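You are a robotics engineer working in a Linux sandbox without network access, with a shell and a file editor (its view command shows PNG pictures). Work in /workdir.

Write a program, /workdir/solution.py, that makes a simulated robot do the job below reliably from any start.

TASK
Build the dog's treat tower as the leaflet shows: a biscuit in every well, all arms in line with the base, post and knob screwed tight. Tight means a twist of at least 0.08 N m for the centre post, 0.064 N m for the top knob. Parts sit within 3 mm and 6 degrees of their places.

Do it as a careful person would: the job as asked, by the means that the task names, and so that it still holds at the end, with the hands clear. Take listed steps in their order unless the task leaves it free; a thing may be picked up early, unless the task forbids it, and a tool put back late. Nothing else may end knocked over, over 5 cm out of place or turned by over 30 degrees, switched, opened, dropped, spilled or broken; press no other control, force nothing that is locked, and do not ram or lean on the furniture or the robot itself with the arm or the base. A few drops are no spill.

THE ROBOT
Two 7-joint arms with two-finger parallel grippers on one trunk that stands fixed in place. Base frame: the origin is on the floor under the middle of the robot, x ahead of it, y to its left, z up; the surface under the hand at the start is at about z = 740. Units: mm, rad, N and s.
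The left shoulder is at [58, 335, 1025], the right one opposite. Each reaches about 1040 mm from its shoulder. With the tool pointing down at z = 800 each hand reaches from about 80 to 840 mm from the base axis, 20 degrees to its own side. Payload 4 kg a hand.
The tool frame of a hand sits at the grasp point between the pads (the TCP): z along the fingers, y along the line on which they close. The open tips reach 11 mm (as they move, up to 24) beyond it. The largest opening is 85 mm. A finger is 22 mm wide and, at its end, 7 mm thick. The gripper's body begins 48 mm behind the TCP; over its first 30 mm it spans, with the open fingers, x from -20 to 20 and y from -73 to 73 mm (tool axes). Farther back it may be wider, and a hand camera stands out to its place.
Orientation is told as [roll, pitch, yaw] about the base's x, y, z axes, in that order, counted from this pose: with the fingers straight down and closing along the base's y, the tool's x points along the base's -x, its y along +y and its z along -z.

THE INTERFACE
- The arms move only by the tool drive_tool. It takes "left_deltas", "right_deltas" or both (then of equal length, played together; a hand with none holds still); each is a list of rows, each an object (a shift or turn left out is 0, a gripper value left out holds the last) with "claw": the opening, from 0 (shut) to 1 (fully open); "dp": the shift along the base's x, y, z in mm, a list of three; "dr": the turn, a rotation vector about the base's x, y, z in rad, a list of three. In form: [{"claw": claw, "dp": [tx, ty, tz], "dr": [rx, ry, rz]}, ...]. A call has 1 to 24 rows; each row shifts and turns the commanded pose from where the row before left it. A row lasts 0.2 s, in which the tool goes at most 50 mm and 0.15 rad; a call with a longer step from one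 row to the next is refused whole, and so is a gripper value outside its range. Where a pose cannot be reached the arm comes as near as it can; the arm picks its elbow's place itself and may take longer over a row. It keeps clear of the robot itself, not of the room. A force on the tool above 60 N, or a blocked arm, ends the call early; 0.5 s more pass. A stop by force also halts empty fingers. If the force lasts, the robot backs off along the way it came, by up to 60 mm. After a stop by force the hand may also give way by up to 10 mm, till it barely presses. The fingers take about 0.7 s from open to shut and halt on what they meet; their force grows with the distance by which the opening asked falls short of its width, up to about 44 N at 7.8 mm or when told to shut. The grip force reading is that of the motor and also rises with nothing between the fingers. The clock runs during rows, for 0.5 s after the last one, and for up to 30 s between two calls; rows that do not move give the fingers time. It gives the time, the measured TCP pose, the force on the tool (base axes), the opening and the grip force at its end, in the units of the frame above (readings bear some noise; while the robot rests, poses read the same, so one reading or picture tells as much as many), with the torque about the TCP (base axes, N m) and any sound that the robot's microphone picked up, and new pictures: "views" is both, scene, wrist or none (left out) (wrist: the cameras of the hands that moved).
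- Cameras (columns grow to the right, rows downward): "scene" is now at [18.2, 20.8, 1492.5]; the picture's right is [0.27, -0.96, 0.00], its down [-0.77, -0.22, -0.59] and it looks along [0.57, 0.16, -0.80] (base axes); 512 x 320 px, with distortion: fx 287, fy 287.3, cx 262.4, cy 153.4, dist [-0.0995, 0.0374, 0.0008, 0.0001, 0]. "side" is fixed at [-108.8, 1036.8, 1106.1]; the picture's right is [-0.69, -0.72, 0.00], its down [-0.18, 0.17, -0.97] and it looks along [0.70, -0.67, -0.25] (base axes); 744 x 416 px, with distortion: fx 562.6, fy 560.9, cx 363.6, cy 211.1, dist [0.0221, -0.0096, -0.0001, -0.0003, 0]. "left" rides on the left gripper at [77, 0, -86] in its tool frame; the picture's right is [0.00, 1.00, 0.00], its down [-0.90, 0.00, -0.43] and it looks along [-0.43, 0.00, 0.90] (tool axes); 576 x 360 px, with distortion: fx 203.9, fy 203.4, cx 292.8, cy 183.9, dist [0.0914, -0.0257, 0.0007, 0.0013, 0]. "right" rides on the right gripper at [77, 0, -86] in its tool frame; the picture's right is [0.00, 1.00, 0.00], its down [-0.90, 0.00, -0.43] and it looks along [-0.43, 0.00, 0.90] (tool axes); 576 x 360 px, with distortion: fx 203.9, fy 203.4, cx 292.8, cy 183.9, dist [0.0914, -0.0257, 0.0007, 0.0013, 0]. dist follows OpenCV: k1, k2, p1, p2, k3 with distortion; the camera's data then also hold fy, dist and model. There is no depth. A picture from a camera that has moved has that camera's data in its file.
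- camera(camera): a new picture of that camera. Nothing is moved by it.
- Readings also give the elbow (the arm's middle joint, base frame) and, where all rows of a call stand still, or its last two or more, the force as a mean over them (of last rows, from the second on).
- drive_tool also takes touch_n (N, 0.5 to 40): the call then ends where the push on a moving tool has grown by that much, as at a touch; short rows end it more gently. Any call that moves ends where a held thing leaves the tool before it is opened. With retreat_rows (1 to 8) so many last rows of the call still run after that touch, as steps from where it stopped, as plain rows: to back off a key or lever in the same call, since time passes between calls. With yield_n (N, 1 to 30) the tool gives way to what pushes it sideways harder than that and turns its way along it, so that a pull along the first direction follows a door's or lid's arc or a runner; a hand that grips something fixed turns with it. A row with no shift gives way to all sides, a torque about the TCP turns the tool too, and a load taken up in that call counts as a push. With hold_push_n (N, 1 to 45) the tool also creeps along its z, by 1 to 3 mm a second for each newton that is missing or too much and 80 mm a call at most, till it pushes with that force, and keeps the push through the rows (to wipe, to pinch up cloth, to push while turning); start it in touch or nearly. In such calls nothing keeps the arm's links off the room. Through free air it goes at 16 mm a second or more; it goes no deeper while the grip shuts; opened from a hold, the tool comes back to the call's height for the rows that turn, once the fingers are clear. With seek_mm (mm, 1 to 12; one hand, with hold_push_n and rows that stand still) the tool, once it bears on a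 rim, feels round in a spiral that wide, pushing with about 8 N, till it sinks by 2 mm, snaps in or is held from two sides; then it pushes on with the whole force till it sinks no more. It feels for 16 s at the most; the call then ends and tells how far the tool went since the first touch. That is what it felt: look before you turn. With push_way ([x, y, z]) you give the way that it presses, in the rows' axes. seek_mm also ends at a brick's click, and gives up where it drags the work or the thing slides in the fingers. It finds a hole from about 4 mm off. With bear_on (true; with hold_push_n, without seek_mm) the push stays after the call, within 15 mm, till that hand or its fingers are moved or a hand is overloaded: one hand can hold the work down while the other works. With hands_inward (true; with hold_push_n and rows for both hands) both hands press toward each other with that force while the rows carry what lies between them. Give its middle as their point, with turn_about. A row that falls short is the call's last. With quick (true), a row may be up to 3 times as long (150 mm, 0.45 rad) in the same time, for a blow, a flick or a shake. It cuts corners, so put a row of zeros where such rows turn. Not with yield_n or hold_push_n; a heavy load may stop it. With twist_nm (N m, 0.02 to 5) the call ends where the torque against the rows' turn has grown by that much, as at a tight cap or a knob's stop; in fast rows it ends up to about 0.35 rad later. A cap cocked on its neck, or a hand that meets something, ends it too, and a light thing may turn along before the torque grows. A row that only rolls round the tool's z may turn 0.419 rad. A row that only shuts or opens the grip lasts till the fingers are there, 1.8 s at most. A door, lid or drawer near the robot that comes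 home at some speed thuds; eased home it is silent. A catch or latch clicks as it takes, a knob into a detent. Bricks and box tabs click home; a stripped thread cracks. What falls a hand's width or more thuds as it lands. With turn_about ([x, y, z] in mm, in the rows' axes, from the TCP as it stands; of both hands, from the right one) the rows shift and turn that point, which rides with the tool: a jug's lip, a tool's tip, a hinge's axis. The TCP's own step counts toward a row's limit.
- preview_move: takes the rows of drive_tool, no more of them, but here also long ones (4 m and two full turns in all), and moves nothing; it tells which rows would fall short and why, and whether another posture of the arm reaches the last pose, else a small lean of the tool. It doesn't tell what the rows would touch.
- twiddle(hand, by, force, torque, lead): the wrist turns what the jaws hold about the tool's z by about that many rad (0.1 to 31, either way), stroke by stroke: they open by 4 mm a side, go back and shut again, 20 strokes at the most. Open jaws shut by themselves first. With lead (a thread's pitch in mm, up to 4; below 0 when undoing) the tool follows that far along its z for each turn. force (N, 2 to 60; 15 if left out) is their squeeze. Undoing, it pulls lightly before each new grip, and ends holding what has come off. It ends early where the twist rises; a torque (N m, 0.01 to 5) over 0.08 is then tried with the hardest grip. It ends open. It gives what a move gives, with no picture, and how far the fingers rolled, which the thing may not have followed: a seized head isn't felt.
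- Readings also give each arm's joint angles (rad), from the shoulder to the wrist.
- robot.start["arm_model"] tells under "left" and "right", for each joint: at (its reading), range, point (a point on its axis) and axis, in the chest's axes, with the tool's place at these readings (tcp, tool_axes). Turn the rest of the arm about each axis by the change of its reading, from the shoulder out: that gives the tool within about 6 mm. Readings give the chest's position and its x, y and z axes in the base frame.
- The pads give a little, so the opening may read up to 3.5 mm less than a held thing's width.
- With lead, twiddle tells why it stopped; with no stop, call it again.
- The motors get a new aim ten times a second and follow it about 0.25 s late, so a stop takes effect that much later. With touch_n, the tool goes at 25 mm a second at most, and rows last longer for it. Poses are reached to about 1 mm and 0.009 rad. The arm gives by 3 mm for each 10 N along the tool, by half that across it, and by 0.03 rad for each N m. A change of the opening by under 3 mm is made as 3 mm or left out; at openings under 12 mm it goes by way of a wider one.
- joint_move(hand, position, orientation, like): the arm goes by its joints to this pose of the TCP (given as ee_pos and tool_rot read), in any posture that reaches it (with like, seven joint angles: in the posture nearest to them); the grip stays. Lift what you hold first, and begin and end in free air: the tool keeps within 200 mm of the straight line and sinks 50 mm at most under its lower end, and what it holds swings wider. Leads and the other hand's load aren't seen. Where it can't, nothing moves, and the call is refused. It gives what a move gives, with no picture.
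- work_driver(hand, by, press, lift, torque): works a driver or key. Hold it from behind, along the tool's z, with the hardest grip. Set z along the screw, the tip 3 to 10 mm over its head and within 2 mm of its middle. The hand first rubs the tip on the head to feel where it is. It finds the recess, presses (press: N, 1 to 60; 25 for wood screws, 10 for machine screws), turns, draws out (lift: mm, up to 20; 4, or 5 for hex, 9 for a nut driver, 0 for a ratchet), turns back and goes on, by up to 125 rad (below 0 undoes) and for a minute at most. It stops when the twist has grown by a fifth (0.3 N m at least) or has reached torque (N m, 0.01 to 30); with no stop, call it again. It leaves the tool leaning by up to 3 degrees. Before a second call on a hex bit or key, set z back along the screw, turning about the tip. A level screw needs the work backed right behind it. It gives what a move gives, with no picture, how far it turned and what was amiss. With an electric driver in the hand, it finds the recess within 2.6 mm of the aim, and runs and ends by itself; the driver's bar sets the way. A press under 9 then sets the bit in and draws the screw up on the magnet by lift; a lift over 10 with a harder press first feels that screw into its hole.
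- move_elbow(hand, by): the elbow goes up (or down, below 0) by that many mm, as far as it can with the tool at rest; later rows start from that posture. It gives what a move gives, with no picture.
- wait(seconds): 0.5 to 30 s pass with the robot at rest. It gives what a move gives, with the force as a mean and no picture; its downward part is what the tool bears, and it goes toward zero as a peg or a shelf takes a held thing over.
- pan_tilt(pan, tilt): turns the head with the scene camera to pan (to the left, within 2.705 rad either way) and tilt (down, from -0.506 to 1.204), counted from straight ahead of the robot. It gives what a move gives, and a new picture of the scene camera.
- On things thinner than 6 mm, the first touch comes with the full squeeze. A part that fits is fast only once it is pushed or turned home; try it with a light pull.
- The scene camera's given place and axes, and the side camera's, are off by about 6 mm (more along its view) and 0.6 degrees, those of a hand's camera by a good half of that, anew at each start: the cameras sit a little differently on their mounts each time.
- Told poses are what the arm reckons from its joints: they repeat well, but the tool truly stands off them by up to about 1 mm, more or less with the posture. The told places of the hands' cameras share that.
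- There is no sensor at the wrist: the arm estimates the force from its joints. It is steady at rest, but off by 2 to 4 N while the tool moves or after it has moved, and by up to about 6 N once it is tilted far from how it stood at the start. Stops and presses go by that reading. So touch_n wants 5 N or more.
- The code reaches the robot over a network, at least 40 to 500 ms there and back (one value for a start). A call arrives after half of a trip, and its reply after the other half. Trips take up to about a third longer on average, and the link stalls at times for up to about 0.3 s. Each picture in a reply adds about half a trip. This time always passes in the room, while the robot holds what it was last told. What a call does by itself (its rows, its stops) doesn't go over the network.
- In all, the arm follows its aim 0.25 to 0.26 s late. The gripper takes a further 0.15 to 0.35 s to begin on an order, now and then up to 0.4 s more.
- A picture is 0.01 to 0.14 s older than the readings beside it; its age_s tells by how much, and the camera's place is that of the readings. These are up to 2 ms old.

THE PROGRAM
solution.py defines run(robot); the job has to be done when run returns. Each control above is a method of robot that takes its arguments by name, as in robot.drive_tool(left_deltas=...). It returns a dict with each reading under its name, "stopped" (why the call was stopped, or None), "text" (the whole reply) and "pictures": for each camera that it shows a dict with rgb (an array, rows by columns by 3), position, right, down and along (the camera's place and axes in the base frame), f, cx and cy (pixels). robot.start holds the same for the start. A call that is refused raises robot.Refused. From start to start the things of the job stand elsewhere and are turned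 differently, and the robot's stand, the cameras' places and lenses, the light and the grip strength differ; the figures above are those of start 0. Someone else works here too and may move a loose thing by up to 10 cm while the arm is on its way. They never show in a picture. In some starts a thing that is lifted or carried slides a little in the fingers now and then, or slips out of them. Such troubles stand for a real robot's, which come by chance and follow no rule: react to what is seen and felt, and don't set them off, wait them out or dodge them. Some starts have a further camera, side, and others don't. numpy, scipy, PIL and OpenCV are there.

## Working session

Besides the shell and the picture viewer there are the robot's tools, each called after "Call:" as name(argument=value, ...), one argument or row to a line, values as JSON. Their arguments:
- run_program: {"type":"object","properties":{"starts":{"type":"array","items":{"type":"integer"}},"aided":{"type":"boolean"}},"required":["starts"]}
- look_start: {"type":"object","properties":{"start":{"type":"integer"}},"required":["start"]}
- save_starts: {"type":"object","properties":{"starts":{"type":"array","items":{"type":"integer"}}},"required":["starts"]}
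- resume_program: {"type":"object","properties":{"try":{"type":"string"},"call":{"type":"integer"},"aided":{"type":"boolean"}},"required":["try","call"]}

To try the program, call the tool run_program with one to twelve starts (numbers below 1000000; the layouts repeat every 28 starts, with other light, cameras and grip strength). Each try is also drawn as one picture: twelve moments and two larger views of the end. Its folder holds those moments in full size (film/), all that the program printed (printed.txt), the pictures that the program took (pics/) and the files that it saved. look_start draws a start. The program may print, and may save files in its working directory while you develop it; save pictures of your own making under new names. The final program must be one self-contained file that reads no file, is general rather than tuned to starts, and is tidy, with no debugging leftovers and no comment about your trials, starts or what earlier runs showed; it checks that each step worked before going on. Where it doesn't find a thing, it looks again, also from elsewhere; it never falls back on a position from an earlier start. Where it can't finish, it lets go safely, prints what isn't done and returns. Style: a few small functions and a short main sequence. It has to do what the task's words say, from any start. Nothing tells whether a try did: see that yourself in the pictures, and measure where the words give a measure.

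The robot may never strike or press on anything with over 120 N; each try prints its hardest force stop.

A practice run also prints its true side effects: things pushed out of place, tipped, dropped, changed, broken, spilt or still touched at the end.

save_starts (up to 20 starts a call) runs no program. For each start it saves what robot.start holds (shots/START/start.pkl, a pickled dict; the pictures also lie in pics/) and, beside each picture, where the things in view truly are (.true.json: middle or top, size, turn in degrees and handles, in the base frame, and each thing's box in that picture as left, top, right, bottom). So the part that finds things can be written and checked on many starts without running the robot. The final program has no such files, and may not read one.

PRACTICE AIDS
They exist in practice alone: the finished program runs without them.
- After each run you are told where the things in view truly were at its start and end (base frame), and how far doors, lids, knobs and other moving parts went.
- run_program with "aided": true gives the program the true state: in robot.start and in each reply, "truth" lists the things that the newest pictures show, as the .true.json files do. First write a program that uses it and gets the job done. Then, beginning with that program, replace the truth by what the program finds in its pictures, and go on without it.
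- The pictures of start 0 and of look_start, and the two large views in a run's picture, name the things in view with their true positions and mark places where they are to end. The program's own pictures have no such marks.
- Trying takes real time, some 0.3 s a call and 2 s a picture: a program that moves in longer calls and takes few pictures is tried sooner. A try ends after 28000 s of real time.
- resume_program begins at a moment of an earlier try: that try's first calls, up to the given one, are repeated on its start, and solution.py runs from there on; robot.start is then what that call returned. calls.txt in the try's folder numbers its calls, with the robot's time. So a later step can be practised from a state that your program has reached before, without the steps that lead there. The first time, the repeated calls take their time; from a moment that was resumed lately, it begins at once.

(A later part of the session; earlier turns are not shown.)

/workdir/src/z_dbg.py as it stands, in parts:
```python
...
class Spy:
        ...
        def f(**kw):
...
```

Call:
run_program(
  starts=[8,10,11,13,14,15,16,17,18,19,20,21],
  aided=true,
)

```text
start 8: the program ran to its end; ended at 822 s after 601 calls; force stops 0; side effects: none; picture: runs/021_start8/film.png
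truly, at the start (base frame, mm): puzzle base middle [500.0, 82.0, 755.0], turned 180.0 degrees; blue tier middle [696.0, 568.0, 750.0], turned 67.0 degrees; round biscuit middle [426.0, -168.0, 750.0], turned -77.0 degrees; round biscuit middle [439.0, -222.0, 750.0], turned -60.0 degrees; round biscuit middle [452.0, -277.0, 750.0], turned -43.0 degrees; yellow tier middle [443.0, 401.0, 750.0], turned 90.0 degrees; round biscuit middle [465.0, -158.0, 750.0], turned -37.0 degrees; round biscuit middle [478.0, -213.0, 750.0], turned -20.0 degrees; round biscuit middle [491.0, -267.0, 750.0], turned -3.0 degrees; red tier middle [645.0, 312.0, 750.0], turned -120.0 degrees; round biscuit middle [504.0, -149.0, 750.0], turned 3.0 degrees; round biscuit middle [517.0, -204.0, 750.0], turned 20.0 degrees; round biscuit middle [530.0, -258.0, 750.0], turned 37.0 degrees; green cover middle [679.0, -170.0, 746.0], turned -91.0 degrees; spacer ring middle [407.0, -389.0, 745.0], turned -138.0 degrees; centre post middle [725.0, -317.0, 795.0], turned -74.0 degrees
truly, at the end (base frame, mm): puzzle base middle [498.0, 82.0, 755.0], turned 175.0 degrees; blue tier middle [486.0, 109.0, 780.0], turned 56.0 degrees; round biscuit middle [496.0, 34.0, 782.0], turned -15.0 degrees; round biscuit middle [496.0, 34.0, 802.0], turned 7.0 degrees; round biscuit middle [496.0, 35.0, 822.0], turned 32.0 degrees; yellow tier middle [514.0, 107.0, 800.0], turned -63.0 degrees; round biscuit middle [446.0, 135.0, 782.0], turned -89.0 degrees; round biscuit middle [446.0, 135.0, 802.0], turned -72.0 degrees; round biscuit middle [445.0, 134.0, 822.0], turned -44.0 degrees; red tier middle [499.0, 83.0, 820.0], turned 177.0 degrees; round biscuit middle [561.0, 129.0, 782.0], turned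 8.0 degrees; round biscuit middle [560.0, 130.0, 802.0], turned 33.0 degrees; round biscuit middle [558.0, 131.0, 822.0], turned 60.0 degrees; green cover middle [514.0, 107.0, 836.0], turned -63.0 degrees; spacer ring middle [500.0, 100.0, 847.0], turned -7.0 degrees; centre post middle [500.0, 100.0, 813.0], turned -36.0 degrees
putting on the biscuit: the fingers have not got the biscuit
The tower is built.

start 10: the program ran to its end; ended at 1002 s after 588 calls; force stops 0; side effects: none; picture: runs/021_start10/film.png
truly, at the start (base frame, mm): puzzle base middle [582.0, 9.0, 755.0], turned 114.0 degrees; blue tier middle [729.0, 516.0, 750.0], turned -4.0 degrees; round biscuit middle [577.0, -210.0, 750.0], turned -104.0 degrees; round biscuit middle [564.0, -264.0, 750.0], turned -87.0 degrees; round biscuit middle [551.0, -319.0, 750.0], turned -70.0 degrees; yellow tier middle [577.0, 288.0, 750.0], turned 7.0 degrees; round biscuit middle [616.0, -219.0, 750.0], turned -64.0 degrees; round biscuit middle [603.0, -274.0, 750.0], turned -47.0 degrees; round biscuit middle [590.0, -328.0, 750.0], turned -30.0 degrees; red tier middle [795.0, 253.0, 750.0], turned -102.0 degrees; round biscuit middle [655.0, -229.0, 750.0], turned -24.0 degrees; round biscuit middle [642.0, -283.0, 750.0], turned -7.0 degrees; round biscuit middle [629.0, -337.0, 750.0], turned 10.0 degrees; green cover middle [821.0, -156.0, 746.0], turned 91.0 degrees; spacer ring middle [547.0, -482.0, 745.0], turned -108.0 degrees; centre post middle [747.0, -395.0, 795.0], turned -91.0 degrees
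truly, at the end (base frame, mm): puzzle base middle [581.0, 14.0, 755.0], turned 104.0 degrees; blue tier middle [602.0, 34.0, 780.0], turned -15.0 degrees; round biscuit middle [616.0, 84.0, 781.0], turned -49.0 degrees; round biscuit middle [615.0, 83.0, 801.0], turned -21.0 degrees; round biscuit middle [616.0, 83.0, 821.0], turned 2.0 degrees; yellow tier middle [602.0, 34.0, 800.0], turned -15.0 degrees; round biscuit middle [533.0, 2.0, 781.0], turned -63.0 degrees; round biscuit middle [534.0, 2.0, 801.0], turned -41.0 degrees; round biscuit middle [534.0, 3.0, 822.0], turned -19.0 degrees; red tier middle [610.0, 7.0, 820.0], turned -135.0 degrees; round biscuit middle [644.0, -28.0, 781.0], turned -80.0 degrees; round biscuit middle [643.0, -28.0, 801.0], turned -56.0 degrees; round biscuit middle [646.0, -28.0, 821.0], turned -33.0 degrees; green cover middle [583.0, 14.0, 836.0], turned 105.0 degrees; spacer ring middle [598.0, 18.0, 847.0], turned -64.0 degrees; centre post middle [598.0, 18.0, 813.0], turned -57.0 degrees
putting on the blue tier: the blue tier is not where it was
The tower is built.

start 11: the program ran to its end; ended at 846 s after 612 calls; force stops 0; side effects: none; picture: runs/021_start11/film.png
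truly, at the start (base frame, mm): puzzle base middle [591.0, 157.0, 755.0], turned -76.0 degrees; blue tier middle [696.0, 645.0, 750.0], turned -152.0 degrees; round biscuit middle [480.0, -19.0, 750.0], turned -90.0 degrees; round biscuit middle [480.0, -75.0, 750.0], turned -73.0 degrees; round biscuit middle [480.0, -131.0, 750.0], turned -56.0 degrees; yellow tier middle [528.0, 412.0, 750.0], turned -89.0 degrees; round biscuit middle [520.0, -19.0, 750.0], turned -50.0 degrees; round biscuit middle [520.0, -75.0, 750.0], turned -33.0 degrees; round biscuit middle [520.0, -131.0, 750.0], turned -16.0 degrees; red tier middle [739.0, 402.0, 750.0], turned -27.0 degrees; round biscuit middle [560.0, -19.0, 750.0], turned -10.0 degrees; round biscuit middle [560.0, -75.0, 750.0], turned 7.0 degrees; round biscuit middle [560.0, -131.0, 750.0], turned 24.0 degrees; green cover middle [696.0, -58.0, 746.0], turned 1.0 degrees; spacer ring middle [543.0, -266.0, 745.0], turned 129.0 degrees; centre post middle [820.0, -225.0, 795.0], turned -118.0 degrees
truly, at the end (base frame, mm): puzzle base middle [534.0, 152.0, 755.0], turned -97.0 degrees; blue tier middle [506.0, 142.0, 780.0], turned 144.0 degrees; round biscuit middle [477.0, 102.0, 782.0], turned -114.0 degrees; round biscuit middle [489.0, 217.0, 802.0], turned 13.0 degrees; round biscuit middle [490.0, 215.0, 822.0], turned 36.0 degrees; yellow tier middle [506.0, 141.0, 800.0], turned 144.0 degrees; round biscuit middle [582.0, 148.0, 782.0], turned -82.0 degrees; round biscuit middle [583.0, 147.0, 802.0], turned -59.0 degrees; round biscuit middle [583.0, 147.0, 822.0], turned -43.0 degrees; red tier middle [532.0, 152.0, 820.0], turned -96.0 degrees; round biscuit middle [489.0, 217.0, 782.0],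 turned 72.0 degrees; round biscuit middle [479.0, 103.0, 802.0], turned 34.0 degrees; round biscuit middle [478.0, 101.0, 822.0], turned 57.0 degrees; green cover middle [509.0, 170.0, 836.0], turned 24.0 degrees; spacer ring middle [516.0, 154.0, 847.0], turned 162.0 degrees; centre post middle [516.0, 154.0, 813.0], turned -85.0 degrees
putting on the biscuit: the fingers met something above the biscuit
The tower is built.

start 13: the program ran to its end; ended at 903 s after 637 calls; force stops 0; side effects: none; picture: runs/021_start13/film.png
truly, at the start (base frame, mm): puzzle base middle [703.0, 130.0, 755.0], turned -90.0 degrees; blue tier middle [662.0, 603.0, 750.0], turned -100.0 degrees; round biscuit middle [544.0, -75.0, 750.0], turned -75.0 degrees; round biscuit middle [559.0, -129.0, 750.0], turned -58.0 degrees; round biscuit middle [574.0, -183.0, 750.0], turned -41.0 degrees; yellow tier middle [555.0, 368.0, 750.0], turned -89.0 degrees; round biscuit middle [583.0, -65.0, 750.0], turned -35.0 degrees; round biscuit middle [598.0, -119.0, 750.0], turned -18.0 degrees; round biscuit middle [612.0, -173.0, 750.0], turned -1.0 degrees; red tier middle [793.0, 363.0, 750.0], turned -47.0 degrees; round biscuit middle [622.0, -54.0, 750.0], turned 5.0 degrees; round biscuit middle [636.0, -108.0, 750.0], turned 22.0 degrees; round biscuit middle [651.0, -162.0, 750.0], turned 39.0 degrees; green cover middle [809.0, -96.0, 746.0], turned 102.0 degrees; spacer ring middle [772.0, -244.0, 745.0], turned -101.0 degrees; centre post middle [867.0, -269.0, 795.0], turned -108.0 degrees
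truly, at the end (base frame, mm): puzzle base middle [587.0, 111.0, 755.0], turned -90.0 degrees; blue tier middle [561.0, 97.0, 780.0], turned 150.0 degrees; round biscuit middle [536.0, 169.0, 782.0], turned 20.0 degrees; round biscuit middle [538.0, 55.0, 802.0], turned -17.0 degrees; round biscuit middle [537.0, 55.0, 822.0], turned 5.0 degrees; yellow tier middle [561.0, 97.0, 800.0], turned 151.0 degrees; round biscuit middle [635.0, 113.0, 802.0], turned -100.0 degrees; round biscuit middle [535.0, 168.0, 802.0], turned 83.0 degrees; round biscuit middle [536.0, 169.0, 822.0], turned 109.0 degrees; red tier middle [586.0, 111.0, 820.0], turned -89.0 degrees; round biscuit middle [636.0, 112.0, 782.0], turned -10.0 degrees; round biscuit middle [537.0, 54.0, 782.0], turned 93.0 degrees; round biscuit middle [635.0, 113.0, 822.0], turned 24.0 degrees; green cover middle [561.0, 97.0, 836.0], turned 151.0 degrees; spacer ring middle [569.0, 111.0, 847.0], turned -69.0 degrees; centre post middle [569.0, 111.0, 813.0], turned -73.0 degrees
putting on the biscuit: the fingers met something above the biscuit
The tower is built.

start 14: the program ran to its end; ended at 785 s after 558 calls; force stops 0; side effects: tt knob is still touched; picture: runs/021_start14/film.png
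truly, at the start (base frame, mm): puzzle base middle [618.0, 118.0, 755.0], turned -138.0 degrees; blue tier middle [741.0, 592.0, 750.0], turned -54.0 degrees; round biscuit middle [565.0, -81.0, 750.0], turned -88.0 degrees; round biscuit middle [567.0, -137.0, 750.0], turned -71.0 degrees; round biscuit middle [569.0, -193.0, 750.0], turned -54.0 degrees; yellow tier middle [626.0, 373.0, 750.0], turned -86.0 degrees; round biscuit middle [605.0, -79.0, 750.0], turned -48.0 degrees; round biscuit middle [607.0, -135.0, 750.0], turned -31.0 degrees; round biscuit middle [609.0, -191.0, 750.0], turned -14.0 degrees; red tier middle [858.0, 308.0, 750.0], turned 98.0 degrees; round biscuit middle [645.0, -78.0, 750.0], turned -8.0 degrees; round biscuit middle [647.0, -134.0, 750.0], turned 9.0 degrees; round biscuit middle [649.0, -190.0, 750.0], turned 26.0 degrees; green cover middle [815.0, -117.0, 746.0], turned 176.0 degrees; spacer ring middle [657.0, -296.0, 745.0], turned 101.0 degrees; centre post middle [752.0, -308.0, 795.0], turned -92.0 degrees
truly, at the end (base frame, mm): puzzle base middle [618.0, 120.0, 755.0], turned -140.0 degrees; blue tier middle [612.0, 150.0, 780.0], turned -20.0 degrees; round biscuit middle [650.0, 84.0, 782.0], turned -165.0 degrees; round biscuit middle [650.0, 83.0, 802.0], turned -143.0 degrees; round biscuit middle [649.0, 84.0, 822.0], turned -120.0 degrees; yellow tier middle [618.0, 122.0, 800.0], turned -140.0 degrees; round biscuit middle [629.0, 197.0, 782.0], turned -4.0 degrees; round biscuit middle [629.0, 197.0, 802.0], turned 17.0 degrees; round biscuit middle [628.0, 197.0, 822.0], turned 40.0 degrees; red tier middle [590.0, 131.0, 820.0], turned 100.0 degrees; round biscuit middle [543.0, 123.0, 782.0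], turned -24.0 degrees; round biscuit middle [543.0, 122.0, 802.0], turned -1.0 degrees; round biscuit middle [542.0, 123.0, 822.0], turned 22.0 degrees; green cover middle [617.0, 122.0, 836.0], turned -140.0 degrees; spacer ring middle [607.0, 133.0, 847.0], turned 138.0 degrees; centre post middle [607.0, 134.0, 813.0], turned -61.0 degrees
putting on the top knob: the right hand does not get to [615. 127. 906.]
putting on the top knob: the right hand does not get to [615. 127. 906.]
putting on the top knob: the right hand does not get to [615. 127. 907.]
putting on the top knob: the right hand does not get to [615. 127. 907.]
putting on the top knob: the right hand does not get to [615. 127. 907.]
putting on the top knob: the right hand does not get to [615. 127. 907.]
Not done: putting on the top knob, and the steps after it.

start 15: the program ran to its end; ended at 877 s after 568 calls; force stops 0; side effects: none; picture: runs/021_start15/film.png
truly, at the start (base frame, mm): puzzle base middle [639.0, 169.0, 755.0], turned -88.0 degrees; blue tier middle [633.0, 667.0, 750.0], turned -51.0 degrees; round biscuit middle [528.0, -23.0, 750.0], turned -93.0 degrees; round biscuit middle [526.0, -79.0, 750.0], turned -76.0 degrees; round biscuit middle [523.0, -135.0, 750.0], turned -59.0 degrees; yellow tier middle [571.0, 450.0, 750.0], turned -90.0 degrees; round biscuit middle [568.0, -25.0, 750.0], turned -53.0 degrees; round biscuit middle [566.0, -81.0, 750.0], turned -36.0 degrees; round biscuit middle [563.0, -137.0, 750.0], turned -19.0 degrees; red tier middle [776.0, 424.0, 750.0], turned -30.0 degrees; round biscuit middle [608.0, -27.0, 750.0], turned -13.0 degrees; round biscuit middle [606.0, -83.0, 750.0], turned 4.0 degrees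; round biscuit middle [603.0, -139.0, 750.0], turned 21.0 degrees; green cover middle [798.0, -36.0, 746.0], turned 178.0 degrees; spacer ring middle [668.0, -258.0, 745.0], turned -145.0 degrees; centre post middle [758.0, -185.0, 795.0], turned -127.0 degrees
truly, at the end (base frame, mm): puzzle base middle [580.0, 125.0, 755.0], turned -105.0 degrees; blue tier middle [579.0, 126.0, 780.0], turned -105.0 degrees; round biscuit middle [516.0, 85.0, 782.0], turned -79.0 degrees; round biscuit middle [517.0, 85.0, 802.0], turned -57.0 degrees; round biscuit middle [517.0, 84.0, 821.0], turned -34.0 degrees; yellow tier middle [552.0, 118.0, 800.0], turned 135.0 degrees; round biscuit middle [546.0, 196.0, 782.0], turned 47.0 degrees; round biscuit middle [546.0, 195.0, 802.0], turned 51.0 degrees; round biscuit middle [547.0, 195.0, 822.0], turned 67.0 degrees; red tier middle [579.0, 126.0, 820.0], turned -105.0 degrees; round biscuit middle [627.0, 112.0, 782.0], turned -56.0 degrees; round biscuit middle [627.0, 113.0, 802.0], turned -35.0 degrees; round biscuit middle [516.0, 83.0, 834.0], turned 47.0 degrees; green cover middle [798.0, -36.0, 746.0], turned 178.0 degrees; spacer ring middle [668.0, -258.0, 745.0], turned -145.0 degrees; centre post middle [563.0, 130.0, 813.0], turned -104.0 degrees
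putting on the biscuit: no biscuit is to be seen
putting on the biscuit: no biscuit is to be seen
putting on the biscuit: no biscuit is to be seen
putting on the biscuit: no biscuit is to be seen
putting on the biscuit: no biscuit is to be seen
putting on the biscuit: no biscuit is to be seen
Not done: putting on the biscuit, and the steps after it.

start 16: the program ran to its end; ended at 913 s after 589 calls; force stops 0; side effects: none; picture: runs/021_start16/film.png
truly, at the start (base frame, mm): puzzle base middle [683.0, 111.0, 755.0], turned -90.0 degrees; blue tier middle [699.0, 622.0, 750.0], turned -56.0 degrees; round biscuit middle [526.0, -80.0, 750.0], turned -110.0 degrees; round biscuit middle [507.0, -133.0, 750.0], turned -93.0 degrees; round biscuit middle [488.0, -185.0, 750.0], turned -76.0 degrees; yellow tier middle [520.0, 373.0, 750.0], turned -95.0 degrees; round biscuit middle [564.0, -94.0, 750.0], turned -70.0 degrees; round biscuit middle [545.0, -146.0, 750.0], turned -53.0 degrees; round biscuit middle [525.0, -199.0, 750.0], turned -36.0 degrees; red tier middle [726.0, 373.0, 750.0], turned -73.0 degrees; round biscuit middle [601.0, -107.0, 750.0], turned -30.0 degrees; round biscuit middle [582.0, -160.0, 750.0], turned -13.0 degrees; round biscuit middle [563.0, -213.0, 750.0], turned 4.0 degrees; green cover middle [761.0, -143.0, 746.0], turned -178.0 degrees; spacer ring middle [472.0, -322.0, 745.0], turned -11.0 degrees; centre post middle [756.0, -298.0, 795.0], turned -102.0 degrees
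truly, at the end (base frame, mm): puzzle base middle [544.0, 107.0, 755.0], turned -100.0 degrees; blue tier middle [516.0, 98.0, 780.0], turned 140.0 degrees; round biscuit middle [592.0, 100.0, 782.0], turned -127.0 degrees; round biscuit middle [593.0, 99.0, 802.0], turned -105.0 degrees; round biscuit middle [593.0, 99.0, 822.0], turned -90.0 degrees; yellow tier middle [516.0, 98.0, 800.0], turned 140.0 degrees; round biscuit middle [504.0, 173.0, 782.0], turned 36.0 degrees; round biscuit middle [504.0, 173.0, 802.0], turned 54.0 degrees; round biscuit middle [503.0, 173.0, 822.0], turned 71.0 degrees; red tier middle [543.0, 107.0, 820.0], turned -100.0 degrees; round biscuit middle [484.0, 60.0, 782.0], turned -6.0 degrees; round biscuit middle [485.0, 60.0, 802.0], turned 16.0 degrees; round biscuit middle [485.0, 59.0, 822.0], turned 39.0 degrees; green cover middle [543.0, 107.0, 836.0], turned -100.0 degrees; spacer ring middle [527.0, 110.0, 847.0], turned -8.0 degrees; centre post middle [527.0, 110.0, 813.0], turned -70.0 degrees
The tower is built.

start 17: the program ran to its end; ended at 823 s after 585 calls; force stops 0; side effects: none; picture: runs/021_start17/film.png
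truly, at the start (base frame, mm): puzzle base middle [616.0, 21.0, 755.0], turned -89.0 degrees; blue tier middle [616.0, 484.0, 750.0], turned -161.0 degrees; round biscuit middle [413.0, -196.0, 750.0], turned -82.0 degrees; round biscuit middle [420.0, -251.0, 750.0], turned -65.0 degrees; round biscuit middle [428.0, -307.0, 750.0], turned -48.0 degrees; yellow tier middle [464.0, 278.0, 750.0], turned -89.0 degrees; round biscuit middle [452.0, -190.0, 750.0], turned -42.0 degrees; round biscuit middle [460.0, -246.0, 750.0], turned -25.0 degrees; round biscuit middle [467.0, -301.0, 750.0], turned -8.0 degrees; red tier middle [688.0, 245.0, 750.0], turned -28.0 degrees; round biscuit middle [492.0, -185.0, 750.0], turned -2.0 degrees; round biscuit middle [499.0, -241.0, 750.0], turned 15.0 degrees; round biscuit middle [507.0, -296.0, 750.0], turned 32.0 degrees; green cover middle [685.0, -192.0, 746.0], turned -179.0 degrees; spacer ring middle [483.0, -396.0, 745.0], turned -131.0 degrees; centre post middle [644.0, -360.0, 795.0], turned -77.0 degrees
truly, at the end (base frame, mm): puzzle base middle [615.0, 21.0, 755.0], turned -97.0 degrees; blue tier middle [588.0, 9.0, 780.0], turned 144.0 degrees; round biscuit middle [665.0, 17.0, 802.0], turned -107.0 degrees; round biscuit middle [558.0, -29.0, 802.0], turned -26.0 degrees; round biscuit middle [560.0, -30.0, 822.0], turned -2.0 degrees; yellow tier middle [614.0, 21.0, 800.0], turned -96.0 degrees; round biscuit middle [570.0, 85.0, 782.0], turned 53.0 degrees; round biscuit middle [570.0, 85.0, 802.0], turned 79.0 degrees; round biscuit middle [571.0, 84.0, 822.0], turned 104.0 degrees; red tier middle [613.0, 21.0, 820.0], turned -96.0 degrees; round biscuit middle [664.0, 16.0, 782.0], turned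 -27.0 degrees; round biscuit middle [558.0, -29.0, 782.0], turned 58.0 degrees; round biscuit middle [663.0, 17.0, 822.0], turned 23.0 degrees; green cover middle [613.0, 21.0, 836.0], turned -95.0 degrees; spacer ring middle [597.0, 23.0, 847.0], turned -116.0 degrees; centre post middle [597.0, 23.0, 813.0], turned -49.0 degrees
putting on the yellow tier: the yellow tier is not where it was
The tower is built.

start 18: the program ran to its end; ended at 695 s after 527 calls; force stops 0; side effects: none; picture: runs/021_start18/film.png
truly, at the start (base frame, mm): puzzle base middle [668.0, 22.0, 755.0], turned -94.0 degrees; blue tier middle [680.0, 497.0, 750.0], turned -27.0 degrees; round biscuit middle [544.0, -159.0, 750.0], turned -94.0 degrees; round biscuit middle [540.0, -215.0, 750.0], turned -77.0 degrees; round biscuit middle [536.0, -271.0, 750.0], turned -60.0 degrees; yellow tier middle [542.0, 264.0, 750.0], turned 159.0 degrees; round biscuit middle [584.0, -162.0, 750.0], turned -54.0 degrees; round biscuit middle [579.0, -218.0, 750.0], turned -37.0 degrees; round biscuit middle [575.0, -274.0, 750.0], turned -20.0 degrees; red tier middle [782.0, 269.0, 750.0], turned -23.0 degrees; round biscuit middle [623.0, -165.0, 750.0], turned -14.0 degrees; round biscuit middle [619.0, -221.0, 750.0], turned 3.0 degrees; round biscuit middle [615.0, -277.0, 750.0], turned 20.0 degrees; green cover middle [806.0, -193.0, 746.0], turned -99.0 degrees; spacer ring middle [680.0, -419.0, 745.0], turned -145.0 degrees; centre post middle [810.0, -358.0, 795.0], turned -99.0 degrees
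truly, at the end (base frame, mm): puzzle base middle [608.0, 20.0, 755.0], turned -97.0 degrees; blue tier middle [607.0, 19.0, 780.0], turned -98.0 degrees; round biscuit middle [550.0, -30.0, 782.0], turned -62.0 degrees; round biscuit middle [550.0, -30.0, 802.0], turned -39.0 degrees; round biscuit middle [549.0, -30.0, 822.0], turned -15.0 degrees; yellow tier middle [580.0, 8.0, 800.0], turned 142.0 degrees; round biscuit middle [564.0, 84.0, 782.0], turned 39.0 degrees; round biscuit middle [564.0, 84.0, 802.0], turned 61.0 degrees; round biscuit middle [564.0, 84.0, 822.0], turned 84.0 degrees; red tier middle [606.0, 20.0, 820.0], turned -98.0 degrees; round biscuit middle [657.0, 14.0, 782.0], turned -42.0 degrees; round biscuit middle [657.0, 12.0, 802.0], turned -19.0 degrees; round biscuit middle [656.0, 13.0, 822.0], turned 3.0 degrees; green cover middle [648.0, -164.0, 758.0], turned -107.0 degrees; spacer ring middle [680.0, -419.0, 745.0], turned -145.0 degrees; centre post middle [590.0, 22.0, 813.0], turned -67.0 degrees
putting on the yellow tier: the yellow tier has left the fingers
putting on the green cover: the green cover has left the fingers
putting on the green cover: the green cover is not where it was
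putting on the green cover: the green cover is not where it was
putting on the green cover: the green cover is not where it was
putting on the green cover: the green cover is not where it was
putting on the green cover: the green cover is not where it was
Not done: putting on the green cover, and the steps after it.

start 19: the program ran to its end; ended at 916 s after 585 calls; force stops 0; side effects: none; picture: runs/021_start19/film.png
truly, at the start (base frame, mm): puzzle base middle [653.0, 180.0, 755.0], turned -90.0 degrees; blue tier middle [744.0, 625.0, 750.0], turned 1.0 degrees; round biscuit middle [497.0, -10.0, 750.0], turned -95.0 degrees; round biscuit middle [492.0, -66.0, 750.0], turned -78.0 degrees; round biscuit middle [487.0, -121.0, 750.0], turned -61.0 degrees; yellow tier middle [531.0, 448.0, 750.0], turned -87.0 degrees; round biscuit middle [537.0, -13.0, 750.0], turned -55.0 degrees; round biscuit middle [532.0, -69.0, 750.0], turned -38.0 degrees; round biscuit middle [527.0, -125.0, 750.0], turned -21.0 degrees; red tier middle [755.0, 393.0, 750.0], turned -23.0 degrees; round biscuit middle [576.0, -17.0, 750.0], turned -15.0 degrees; round biscuit middle [571.0, -73.0, 750.0], turned 2.0 degrees; round biscuit middle [567.0, -128.0, 750.0], turned 19.0 degrees; green cover middle [736.0, -26.0, 746.0], turned -6.0 degrees; spacer ring middle [423.0, -218.0, 745.0], turned -149.0 degrees; centre post middle [674.0, -185.0, 795.0], turned -107.0 degrees
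truly, at the end (base frame, mm): puzzle base middle [533.0, 157.0, 755.0], turned -96.0 degrees; blue tier middle [531.0, 158.0, 780.0], turned -95.0 degrees; round biscuit middle [581.0, 155.0, 782.0], turned -113.0 degrees; round biscuit middle [581.0, 155.0, 802.0], turned -107.0 degrees; round biscuit middle [582.0, 154.0, 822.0], turned -84.0 degrees; yellow tier middle [505.0, 146.0, 800.0], turned 145.0 degrees; round biscuit middle [486.0, 221.0, 782.0], turned 49.0 degrees; round biscuit middle [486.0, 220.0, 802.0], turned 59.0 degrees; round biscuit middle [486.0, 220.0, 822.0], turned 70.0 degrees; red tier middle [531.0, 158.0, 820.0], turned -95.0 degrees; round biscuit middle [477.0, 107.0, 782.0], turned 8.0 degrees; round biscuit middle [478.0, 107.0, 802.0], turned 30.0 degrees; round biscuit middle [478.0, 106.0, 822.0], turned 51.0 degrees; green cover middle [508.0, 174.0, 836.0], turned 25.0 degrees; spacer ring middle [515.0, 159.0, 847.0], turned -165.0 degrees; centre post middle [515.0, 159.0, 813.0], turned -81.0 degrees
The tower is built.

start 20: the program ran to its end; ended at 885 s after 610 calls; force stops 0; side effects: none; picture: runs/021_start20/film.png
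truly, at the start (base frame, mm): puzzle base middle [695.0, 22.0, 755.0], turned -88.0 degrees; blue tier middle [740.0, 520.0, 750.0], turned 131.0 degrees; round biscuit middle [551.0, -151.0, 750.0], turned -98.0 degrees; round biscuit middle [544.0, -206.0, 750.0], turned -81.0 degrees; round biscuit middle [536.0, -262.0, 750.0], turned -64.0 degrees; yellow tier middle [575.0, 251.0, 750.0], turned -94.0 degrees; round biscuit middle [591.0, -156.0, 750.0], turned -58.0 degrees; round biscuit middle [583.0, -211.0, 750.0], turned -41.0 degrees; round biscuit middle [576.0, -267.0, 750.0], turned -24.0 degrees; red tier middle [800.0, 282.0, 750.0], turned -23.0 degrees; round biscuit middle [630.0, -161.0, 750.0], turned -18.0 degrees; round biscuit middle [623.0, -217.0, 750.0], turned -1.0 degrees; round biscuit middle [616.0, -272.0, 750.0], turned 16.0 degrees; green cover middle [762.0, -194.0, 746.0], turned -89.0 degrees; spacer ring middle [572.0, -463.0, 745.0], turned -174.0 degrees; centre post middle [737.0, -374.0, 795.0], turned -126.0 degrees
truly, at the end (base frame, mm): puzzle base middle [615.0, 32.0, 755.0], turned -90.0 degrees; blue tier middle [589.0, 46.0, 780.0], turned 30.0 degrees; round biscuit middle [564.0, 90.0, 782.0], turned 0.0 degrees; round biscuit middle [565.0, 89.0, 802.0], turned 17.0 degrees; round biscuit middle [566.0, 89.0, 822.0], turned 39.0 degrees; yellow tier middle [614.0, 31.0, 800.0], turned -91.0 degrees; round biscuit middle [665.0, 32.0, 782.0], turned -79.0 degrees; round biscuit middle [664.0, 31.0, 802.0], turned -58.0 degrees; round biscuit middle [664.0, 32.0, 822.0], turned -35.0 degrees; red tier middle [614.0, 32.0, 820.0], turned -91.0 degrees; round biscuit middle [564.0, -24.0, 782.0], turned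 27.0 degrees; round biscuit middle [563.0, -26.0, 802.0], turned 49.0 degrees; round biscuit middle [564.0, -24.0, 822.0], turned 70.0 degrees; green cover middle [614.0, 31.0, 836.0], turned -91.0 degrees; spacer ring middle [597.0, 32.0, 847.0], turned -166.0 degrees; centre post middle [597.0, 32.0, 813.0], turned -98.0 degrees
setting up the base: the pictures of the base do not agree
The tower is built.

start 21: the program ran to its end; ended at 963 s after 580 calls; force stops 0; side effects: none; picture: runs/021_start21/film.png
truly, at the start (base frame, mm): puzzle base middle [597.0, 19.0, 755.0], turned -91.0 degrees; blue tier middle [694.0, 496.0, 750.0], turned -24.0 degrees; round biscuit middle [435.0, -170.0, 750.0], turned -73.0 degrees; round biscuit middle [451.0, -223.0, 750.0], turned -56.0 degrees; round biscuit middle [467.0, -277.0, 750.0], turned -39.0 degrees; yellow tier middle [469.0, 274.0, 750.0], turned -92.0 degrees; round biscuit middle [474.0, -158.0, 750.0], turned -33.0 degrees; round biscuit middle [490.0, -212.0, 750.0], turned -16.0 degrees; round biscuit middle [506.0, -266.0, 750.0], turned 1.0 degrees; red tier middle [705.0, 261.0, 750.0], turned -28.0 degrees; round biscuit middle [512.0, -147.0, 750.0], turned 7.0 degrees; round biscuit middle [528.0, -201.0, 750.0], turned 24.0 degrees; round biscuit middle [544.0, -254.0, 750.0], turned 41.0 degrees; green cover middle [724.0, -190.0, 746.0], turned -2.0 degrees; spacer ring middle [450.0, -494.0, 745.0], turned -82.0 degrees; centre post middle [606.0, -415.0, 795.0], turned -90.0 degrees
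truly, at the end (base frame, mm): puzzle base middle [597.0, 18.0, 755.0], turned -98.0 degrees; blue tier middle [596.0, 19.0, 780.0], turned -97.0 degrees; round biscuit middle [646.0, 13.0, 802.0], turned -106.0 degrees; round biscuit middle [540.0, -32.0, 802.0], turned -20.0 degrees; round biscuit middle [541.0, -31.0, 822.0], turned 6.0 degrees; yellow tier middle [595.0, 19.0, 800.0], turned -97.0 degrees; round biscuit middle [553.0, 82.0, 782.0], turned 57.0 degrees; round biscuit middle [552.0, 83.0, 802.0], turned 78.0 degrees; round biscuit middle [552.0, 83.0, 822.0], turned 103.0 degrees; red tier middle [596.0, 19.0, 820.0], turned -96.0 degrees; round biscuit middle [647.0, 13.0, 782.0], turned -20.0 degrees; round biscuit middle [540.0, -31.0, 782.0], turned 64.0 degrees; round biscuit middle [646.0, 14.0, 822.0], turned 28.0 degrees; green cover middle [572.0, 36.0, 836.0], turned 23.0 degrees; spacer ring middle [579.0, 20.0, 847.0], turned -63.0 degrees; centre post middle [579.0, 21.0, 813.0], turned -54.0 degrees
The tower is built.
```

```bash
cd /workdir && python3 dev/rep.py 021 | cut -c1-220
```

```text
021_start10 bisc [2.4, 2.0, 1.4, 1.2, 0.3, 0.8, 1.3, 1.7, 2.3] yaw [1.0, 1.0, 1.0, 1.0]
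   rubs [0, 0, 0, 2, 0] sights 5 feels 2 short ['0.02 0.063', '0.52 0.052']
    [114 227] TROUBLE the blue tier is not where it was
    [237 422] ODD [('yellow tier', [526.0, 11.0, 901.0], 4)]
021_start11 bisc [0.9, 2.5, 0.3, 2.0, 1.7, 1.7, 2.5, 3.1, 1.7] yaw [1.0, 1.0, 1.0, 1.0]
   rubs [0, 0, 0, 0, 0] sights 5 feels 2 short ['0.21 0.026', '0.39 0.084']
    [200 289] TROUBLE the fingers met something above the biscuit
021_start13 bisc [0.8, 2.3, 1.5, 2.0, 1.0, 0.8, 1.4, 1.0, 2.0] yaw [0.0, 1.0, 1.0, 1.0]
   rubs [0, 0, 0, 1, 0] sights 5 feels 2 short ['0.09 0.018', '0.15 0.01', '0.4 0.029']
    [178 262] ODD [('blue tier', [519.0, 159.0, 902.0], 5)]
    [227 326] TROUBLE the fingers met something above the biscuit
    [301 424] ODD [('yellow tier', [560.0, 97.0, 914.0], 4)]
021_start14 bisc [1.1, 0.9, 0.7, 1.1, 1.1, 1.7, 1.4, 1.4, 0.6] yaw [0.0, 0.0, 0.0, 0.0]
   rubs [0, 0, 0, 4, 1] sights 5 feels 1 short ['0.12 0.032']
    [519 736] TROUBLE the right hand does not get to [615. 127. 906.]
    [533 751] TROUBLE the right hand does not get to [615. 127. 907.]
021_start15 bisc [1.8, 2.0, 1.2, 2.4, 1.4, 1.9, 0.9, 0.5, 0.2] yaw [0.0, 0.0, 0.0, 43.0]
   rubs [0, 0, 0] sights 3 feels 1 short ['0.21 0.052']
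    [459 699] TROUBLE no biscuit is to be seen
021_start16 bisc [1.4, 1.4, 1.4, 0.9, 0.9, 1.4, 0.5, 0.9, 0.9] yaw [0.0, 0.0, 0.0, 0.0]
   rubs [0, 0, 0, 0, 5] sights 5 feels 2 short ['0.27 0.047', '0.4 0.076']
021_start17 bisc [3.1, 0.9, 2.7, 1.7, 1.7, 0.3, 1.7, 0.9, 2.0] yaw [1.0, 1.0, 1.0, 2.0]
   rubs [0, 0, 0, 0, 0] sights 5 feels 2 short ['0.24 0.035', '0.49 0.058']
    [235 338] TROUBLE the yellow tier is not where it was
021_start18 bisc [0.7, 0.7, 1.5, 1.2, 1.2, 1.2, 1.4, 2.5, 1.1] yaw [-1.0, -1.0, -1.0, -10.0]
   rubs [0, 1, 4] sights 3 feels 1 short ['0.13 0.047']
    [235 352] stop stopped in row 3 (left hand): the held thing left the tool; the commanded pose is now the  [520.3 313.4 800.8] [-1.1 -3.4 0.7] 42.2
    [235 352] LOST [520. 313. 801.] stopped in row 3 (left hand): the held thing left the tool; the commanded pose is now the measured one 
    [235 352] TROUBLE the yellow tier has left the fingers
    [463 626] SOUND ['heard: thud']
    [463 628] stop stopped in row 5 (right hand): the held thing left the tool; the commanded pose is now the [ 608.3 -136.9 919.4] [ 0.1 -1.7 -0.2] 41.4
    [463 628] LOST [ 608. -137. 919.] stopped in row 5 (right hand): the held thing left the tool; the commanded pose is now the measured one a turn about the tool's z of: [4
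    [463 628] TROUBLE the green cover has left the fingers
    [474 640] TROUBLE the green cover is not where it was
021_start19 bisc [3.0, 3.0, 2.4, 2.8, 2.3, 2.3, 1.6, 2.3, 1.8] yaw [1.0, 1.0, 1.0, 1.0]
   rubs [0, 0, 0, 0, 6] sights 5 feels 2 short ['0.16 0.041', '0.4 0.038']
021_start20 bisc [0.8, 1.0, 2.0, 2.0, 1.4, 1.0, 1.2, 1.3, 1.2] yaw [0.0, -1.0, -1.0, -1.0]
   rubs [0, 1, 0, 0, 0] sights 5 feels 2 short ['0.23 0.027', '0.53 0.081']
    [18 32] TROUBLE the pictures of the base do not agree
021_start21 bisc [2.1, 1.7, 2.6, 1.4, 2.6, 2.6, 2.9, 1.6, 2.9] yaw [1.0, 1.0, 2.0, 1.0]
   rubs [0, 0, 0, 0, 0] sights 5 feels 2 short ['0.19 0.04', '0.44 0.063']
021_start8 bisc [2.0, 2.0, 2.1, 2.8, 2.8, 3.9, 1.8, 2.2, 3.5] yaw [1.0, 2.0, 2.0, 2.0]
   rubs [1, 0, 0, 0, 0] sights 5 feels 2 short ['0.19 0.01', '0.52 0.041']
    [289 392] TROUBLE the fingers have not got the biscuit
    [359 474] ODD [('red tier', [432.0, 122.0, 901.0], 4)]
```

```bash
cd /workdir && grep -A22 'putting on the top knob' runs/021_start14/log.txt | cut -c1-220 | head -40; echo; tac runs/021_start15/log.txt | grep -v -E 'END|TROUBLE' | head -60 | tac | cut -c1-200 | grep -v grasp | head -44
```

```text
[499 708] ===== putting on the top knob
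[504 714] grasp top knob [ 614. -388. 740.] [-1.2 -3.24 0.  85.46]
[508 718] hover top knob 0.97 [0.9 0.5 0. ]  -0.07
[511 724] grip 41.5 24.1 [-0.3 -0.1 -0.5]
[515 730] load top knob 0.65 [ 0.08 0.13 -0.77 0.  0.  0.  -0.11] 
[515 730] tower 299 [0.7 1.1] 0.003 T[1.3, 1.1, 0.0] 0.2 0
[519 736] TROUBLE the right hand does not get to [615. 127. 906.]
[522 738] load top knob 0.74 [ 0.2  0.1 -0.19 0.  0.  0.  -0.04] 
[522 738] tower 341 [-0.2 -0.1] 0.0 T[1.1, 1.0, 0.0] 0.2 0
[526 743] TROUBLE the right hand does not get to [615. 127. 906.]
[529 746] load top knob 0.62 [ 0.18 0.06 -0.44 0.  0.  0.  -0.07] 
[529 746] tower 331 [ 0.3 -0.2] 0.0 T[1.4, 0.8, 0.0] 0.2 0
[533 751] TROUBLE the right hand does not get to [615. 127. 907.]
[536 753] load top knob 0.7 [ 0.03 0.08 -0.13 0.  0.  0.  -0.02] 
[536 753] tower 326 [-0.2 0.3] 0.0 T[1.2, 1.1, 0.0] 0.2 0
[540 759] TROUBLE the right hand does not get to [615. 127. 907.]
[543 761] load top knob 0.74 [ 0.15 -0.01 -0.21 0.  0.  0.  -0.04] 
[543 761] tower 350 [ 0.2 -0.2] 0.001 T[1.4, 1.0, 0.0] 0.2 0
[547 767] TROUBLE the right hand does not get to [615. 127. 907.]
[550 769] load top knob 0.66 [-0.05 -0.03 0.04 0.  0.  0.  0.01] 
[550 769] tower 331 [-0.3 0.1] -0.0 T[1.1, 1.1, 0.0] 0.2 0
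[554 775] TROUBLE the right hand does not get to [615. 127. 907.]
[558 784] END [{'name': 'puzzle base', 'centre': [618.0, 120.0, 755.0], 'size': [197.0, 180.0, 30.0], 'yaw': -140.0, 'tilt': 0, 'foot_top_z': [740.0, 770.0]}, {'name': 'blue tier', 'centre': [612.0, 150.0, 780.0], 'size'

[325 516] tower 300 [-0.1 -0.5] 0.001 T[0.1, 0.1, 0.0] -0.3 0
[328 520] load biscuit 0.92 [ 0.31 0.04 -0.66 0.  0.  0.  -0.19] T[-0.2, -0.1, 52.0] 0
[335 530] tower 233 [-0.1 0.5] -0.001 T[0.0, 0.5, 0.0] -0.4 0
[335 530] seen biscuit 1.0 [0.4 0.5] 0.0 T[-0.4, 0.2, 0.0] 0
[336 534] ===== putting on the red tier
[345 543] hover red tier 0.97 [-0.2 -0.  0. ] T[0.4, 0.3, 0.0] -0.3 0 0.18
[348 548] grip 54.0 31.6 [ 0. -0.1 -0.4]
[352 555] load red tier 0.94 [-0.14 -0.22 -0.11 0.  0.  0.  -0.12] T[0.7, 0.4, -0.4] -0.3 0
[352 555] tower 104 [ 0.5 -0.2] 0.01 T[0.5, 0.4, 0.0] 0.2 0
[354 557] load red tier 0.94 [-0.06 0.14 -0.07 -0.  -0.  0.  0.08] T[0.6, -0.2, 0.4] -0.0 0
[354 557] sight 1.0 24 [-0.07 0.32 0.07] T[0.0, 0.3, 90.0] 0
[355 560] over [-0.1 -0.1]
[356 562] down [ 0.2 -0.3 -0. ] [-1.6 -1.4 1.8]
[361 570] tower 93 [0.1 0.6] -0.008 T[0.6, 0.9, 0.0] -0.3 0
[361 570] seen red tier 0.94 [-0.5 -1.2] 0.6 T[-0.4, 0.1, 0.0] 0.3 0
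[362 572] ===== putting on the biscuit
[369 583] hover biscuit 0.85 [-0.3 0.2 0. ] T[-0.8, -0.4, 0.0] 0 -0.33
[373 590] grip 25.6 11.6 [-0.1 -0.1 0.8]
[377 596] load biscuit 1.0 [ 0.05 -0.02 -1.2  0.  0.  0.  -0.28] T[-1.0, -0.8, -0.7] 0
[377 596] tower 256 [-1.2 -0.6] 0.003 T[-0.6, 0.3, 0.0] -0.1 0
[380 598] load biscuit 1.0 [ 0.32 0.06 -0.13 0.  0.  0.  -0.07] T[-0.6, -1.1, -1.6] 0
[388 610] tower 237 [-0.2 0.6] 0.002 T[-0.8, 0.9, 0.0] 0.0 0
[388 610] seen biscuit 0.81 [0.7 1.9] 0.0 T[-0.6, 0.2, 40.0] 0
[388 610] ===== putting on the biscuit
[395 618] hover biscuit 0.93 [0.4 0.1 0. ] T[-0.6, -0.4, 0.0] 0 -0.18
[398 624] grip 25.2 11.7 [ 0.2 -0.5 -0.2]
[402 628] load biscuit 0.92 [ 0.11 0.08 -0.98 0.  0.  0.  -0.21] T[-1.2, -0.5, -0.8] 0
[402 628] tower 305 [ 0.4 -1. ] -0.002 T[-0.4, -0.1, 0.0] -0.1 0
[405 631] load biscuit 0.92 [ 0.5  0.23 -0.45 0.  0.  0.  -0.16] T[-1.4, -1.0, -1.6] 0
[412 639] tower 238 [-0.5 0.9] 0.002 T[-0.9, 0.9, 0.0] 0.0 0
[412 639] seen biscuit 0.45 [-3.4 1.1] 0.0 T[-4.3, -0.0, 40.0] 0
[415 642] tower 232 [ 0. -0.] -0.001 T[-0.8, 0.9, 0.0] -0.1 0
[415 642] seen biscuit 0.45 [-3.3 0.9] 0.0 T[-4.2, -0.2, 40.0] 0
[422 650] hover biscuit 0.85 [0.2 0.3 0. ] T[-0.2, -0.1, 0.0] 0 -0.22
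[425 655] grip 25.6 11.7 [0.1 0.2 0.3]
[429 660] load biscuit 0.62 [ 0.14 0.17 -0.33 0.  0.  0.  -0.08] T[0.1, 0.5, 0.3] 0
[429 660] tower 308 [ 0.4 -0.8] 0.001 T[-0.4, 0.0, 0.0] -0.0 0
[432 662] load biscuit 0.48 [-0.21 -0.12 0.01 0.  -0.  0.  0.03] T[-0.4, -0.0, 0.5] 0
[439 671] tower 234 [-0.4 1. ] -0.001 T[-0.9, 1.0, 0.0] -0.1 0
[439 671] seen biscuit 0.4 [-4.9 2.4] 0.0 T[-5.9, 1.4, 40.0] 0
[442 673] tower 238 [-0.1 -0.1] 0.002 T[-1.0, 0.9, 0.0] 0.0 0
[442 673] seen biscuit 0.6 [ 0.5 -0.8] 0.0 T[-0.5, 0.1, -13.0] 0
[442 673] ===== putting on the biscuit
[463 704] tower 232 [0.3 0. ] -0.0 T[-0.6, 0.9, 0.0] 0.0 0
```

```bash
cd /workdir && sed -n '514,522p' runs/021_start14/calls.txt | cut -c1-260; ls runs/021_start14/pics | tail -22 | head -8; ls runs/021_start15/pics | grep -E '^(41[0-9]|388|43[0-9])'; cat dev/crop.py; ls runs/021_start15/pics | wc -l
```

```text
514 730.1 s drive_tool
515 730.2 s camera
516 732.3 s drive_tool
517 734.0 s drive_tool
518 734.8 s drive_tool
519 735.7 s drive_tool
520 737.1 s drive_tool
521 738.0 s drive_tool
522 738.1 s camera
549_right.json
549_right.png
552_right.json
552_right.png
555_right.json
555_right.png
559_right.json
559_right.png
411_right.json
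411_right.png
416_right.json
416_right.png
435_right.json
435_right.png
439_right.json
439_right.png
import sys,cv2,numpy as np
# crop.py out x0 y0 x1 y1 zoom cols files
out=sys.argv[1]; x0,y0,x1,y1,z,cols=map(int,sys.argv[2:8]); ims=[]
for f in sys.argv[8:]:
    im=cv2.resize(cv2.imread(f)[y0:y1,x0:x1],None,fx=z,fy=z,interpolation=cv2.INTER_CUBIC)
    im=cv2.convertScaleAbs(im,alpha=1.4); cv2.putText(im,f.split('/')[-1][:-4],(4,16),0,.5,(255,255,255),1); ims.append(im)
while len(ims)%cols: ims.append(ims[0]*0)
cv2.imwrite(out,np.vstack([np.hstack(ims[i:i+cols]) for i in range(0,len(ims),cols)]))
302
```

```bash
cd /workdir && ls runs/021_start15/pics/*.png | sed 's/.*\///' | tr '\n' ' ' | cut -c1-3000 | tail -c 1200; echo; ls runs/021_start14/pics/*.png | sed 's/.*\///' | tr '\n' ' ' | tail -c 300; grep -n camera runs/021_start15/calls.txt | awk '$1>"38"' | tail -75 | head -30 | cut -d: -f2 | tr '\n' ';'
```

```text
 336_right.png 343_right.png 346_right.png 354_right.png 357_right.png 361_right.png 369_right.png 372_right.png 380_right.png 384_left.png 386_left.png 390_left.png 398_left.png 400_left.png 407_left.png 411_right.png 416_right.png 424_right.png 427_right.png 435_right.png 439_right.png 443_right.png 450_right.png 453_right.png 460_right.png 463_right.png 466_right.png 471_right.png 478_right.png 481_right.png 488_right.png 491_right.png 494_right.png 496_right.png 499_right.png 501_right.png 503_right.png 505_right.png 507_right.png 509_right.png 513_right.png 516_right.png 518_right.png 520_right.png 523_right.png 525_right.png 527_right.png 529_right.png 531_right.png 535_right.png 538_right.png 540_right.png 542_right.png 544_right.png 546_right.png 549_right.png 551_right.png 553_right.png 557_right.png 560_right.png 562_right.png 564_right.png 566_right.png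 568_right.png 570_right.png 572_right.png 575_right.png 579_right.png 582_right.png 584_right.png 586_right.png 588_right.png 590_right.png 592_right.png 594_right.png 596_right.png 600_right.png 604_right.png 606_right.png 608_right.png 610_right.png 612_right.png 614_right.png 616_right.png 618_right.png 622_right.png 

t.png 491_right.png 496_right.png 505_right.png 507_right.png 520_right.png 524_right.png 526_right.png 530_right.png 537_right.png 539_right.png 549_right.png 552_right.png 555_right.png 559_right.png 566_right.png 573_right.png 580_right.png 588_right.png 595_right.png 602_right.png 610_right.png 52 93.4 s camera;54 96.3 s camera;58 102.3 s camera;67 115.8 s camera;70 118.6 s camera;84 135.3 s camera;88 142.9 s camera;380 598.8 s camera;388 609.9 s camera;391 613.3 s camera;395 618.6 s camera;402 628.6 s camera;405 631.3 s camera;412 639.6 s camera;415 642.0 s camera;418 645.4 s camera;422 650.6 s camera;429 659.9 s camera;432 662.7 s camera;439 671.0 s camera;442 673.6 s camera;445 676.9 s camera;447 678.9 s camera;449 681.1 s camera;451 683.8 s camera;453 686.6 s camera;455 690.1 s camera;457 694.1 s camera;459 699.0 s camera;463 704.6 s camera;
```

```bash
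cd /workdir && cat > dev/pic.py <<'EOF'
import sys,glob
def pics(run):
    d=glob.glob(f'runs/{run}')[0]
    calls=[int(l.split()[0]) for l in open(d+'/calls.txt') if l.split()[-1]=='camera']
    fs=sorted((f for f in glob.glob(d+'/pics/*.png') if not f.split('/')[-1].startswith('000')),key=lambda f:int(f.split('/')[-1].split('_')[0]))
    return dict(zip(calls,fs))
if __name__=='__main__':
    m=pics(sys.argv[1]); print(*[m[int(c)] for c in sys.argv[2:]])
EOF
python3 dev/pic.py 021_start15 388 412 439 442; python3 dev/crop.py v/a.png 150 60 450 300 2 2 $(python3 dev/pic.py 021_start15 388 412 432 439)
```

```text
runs/021_start15/pics/435_right.png runs/021_start15/pics/460_right.png runs/021_start15/pics/488_right.png runs/021_start15/pics/491_right.png
```

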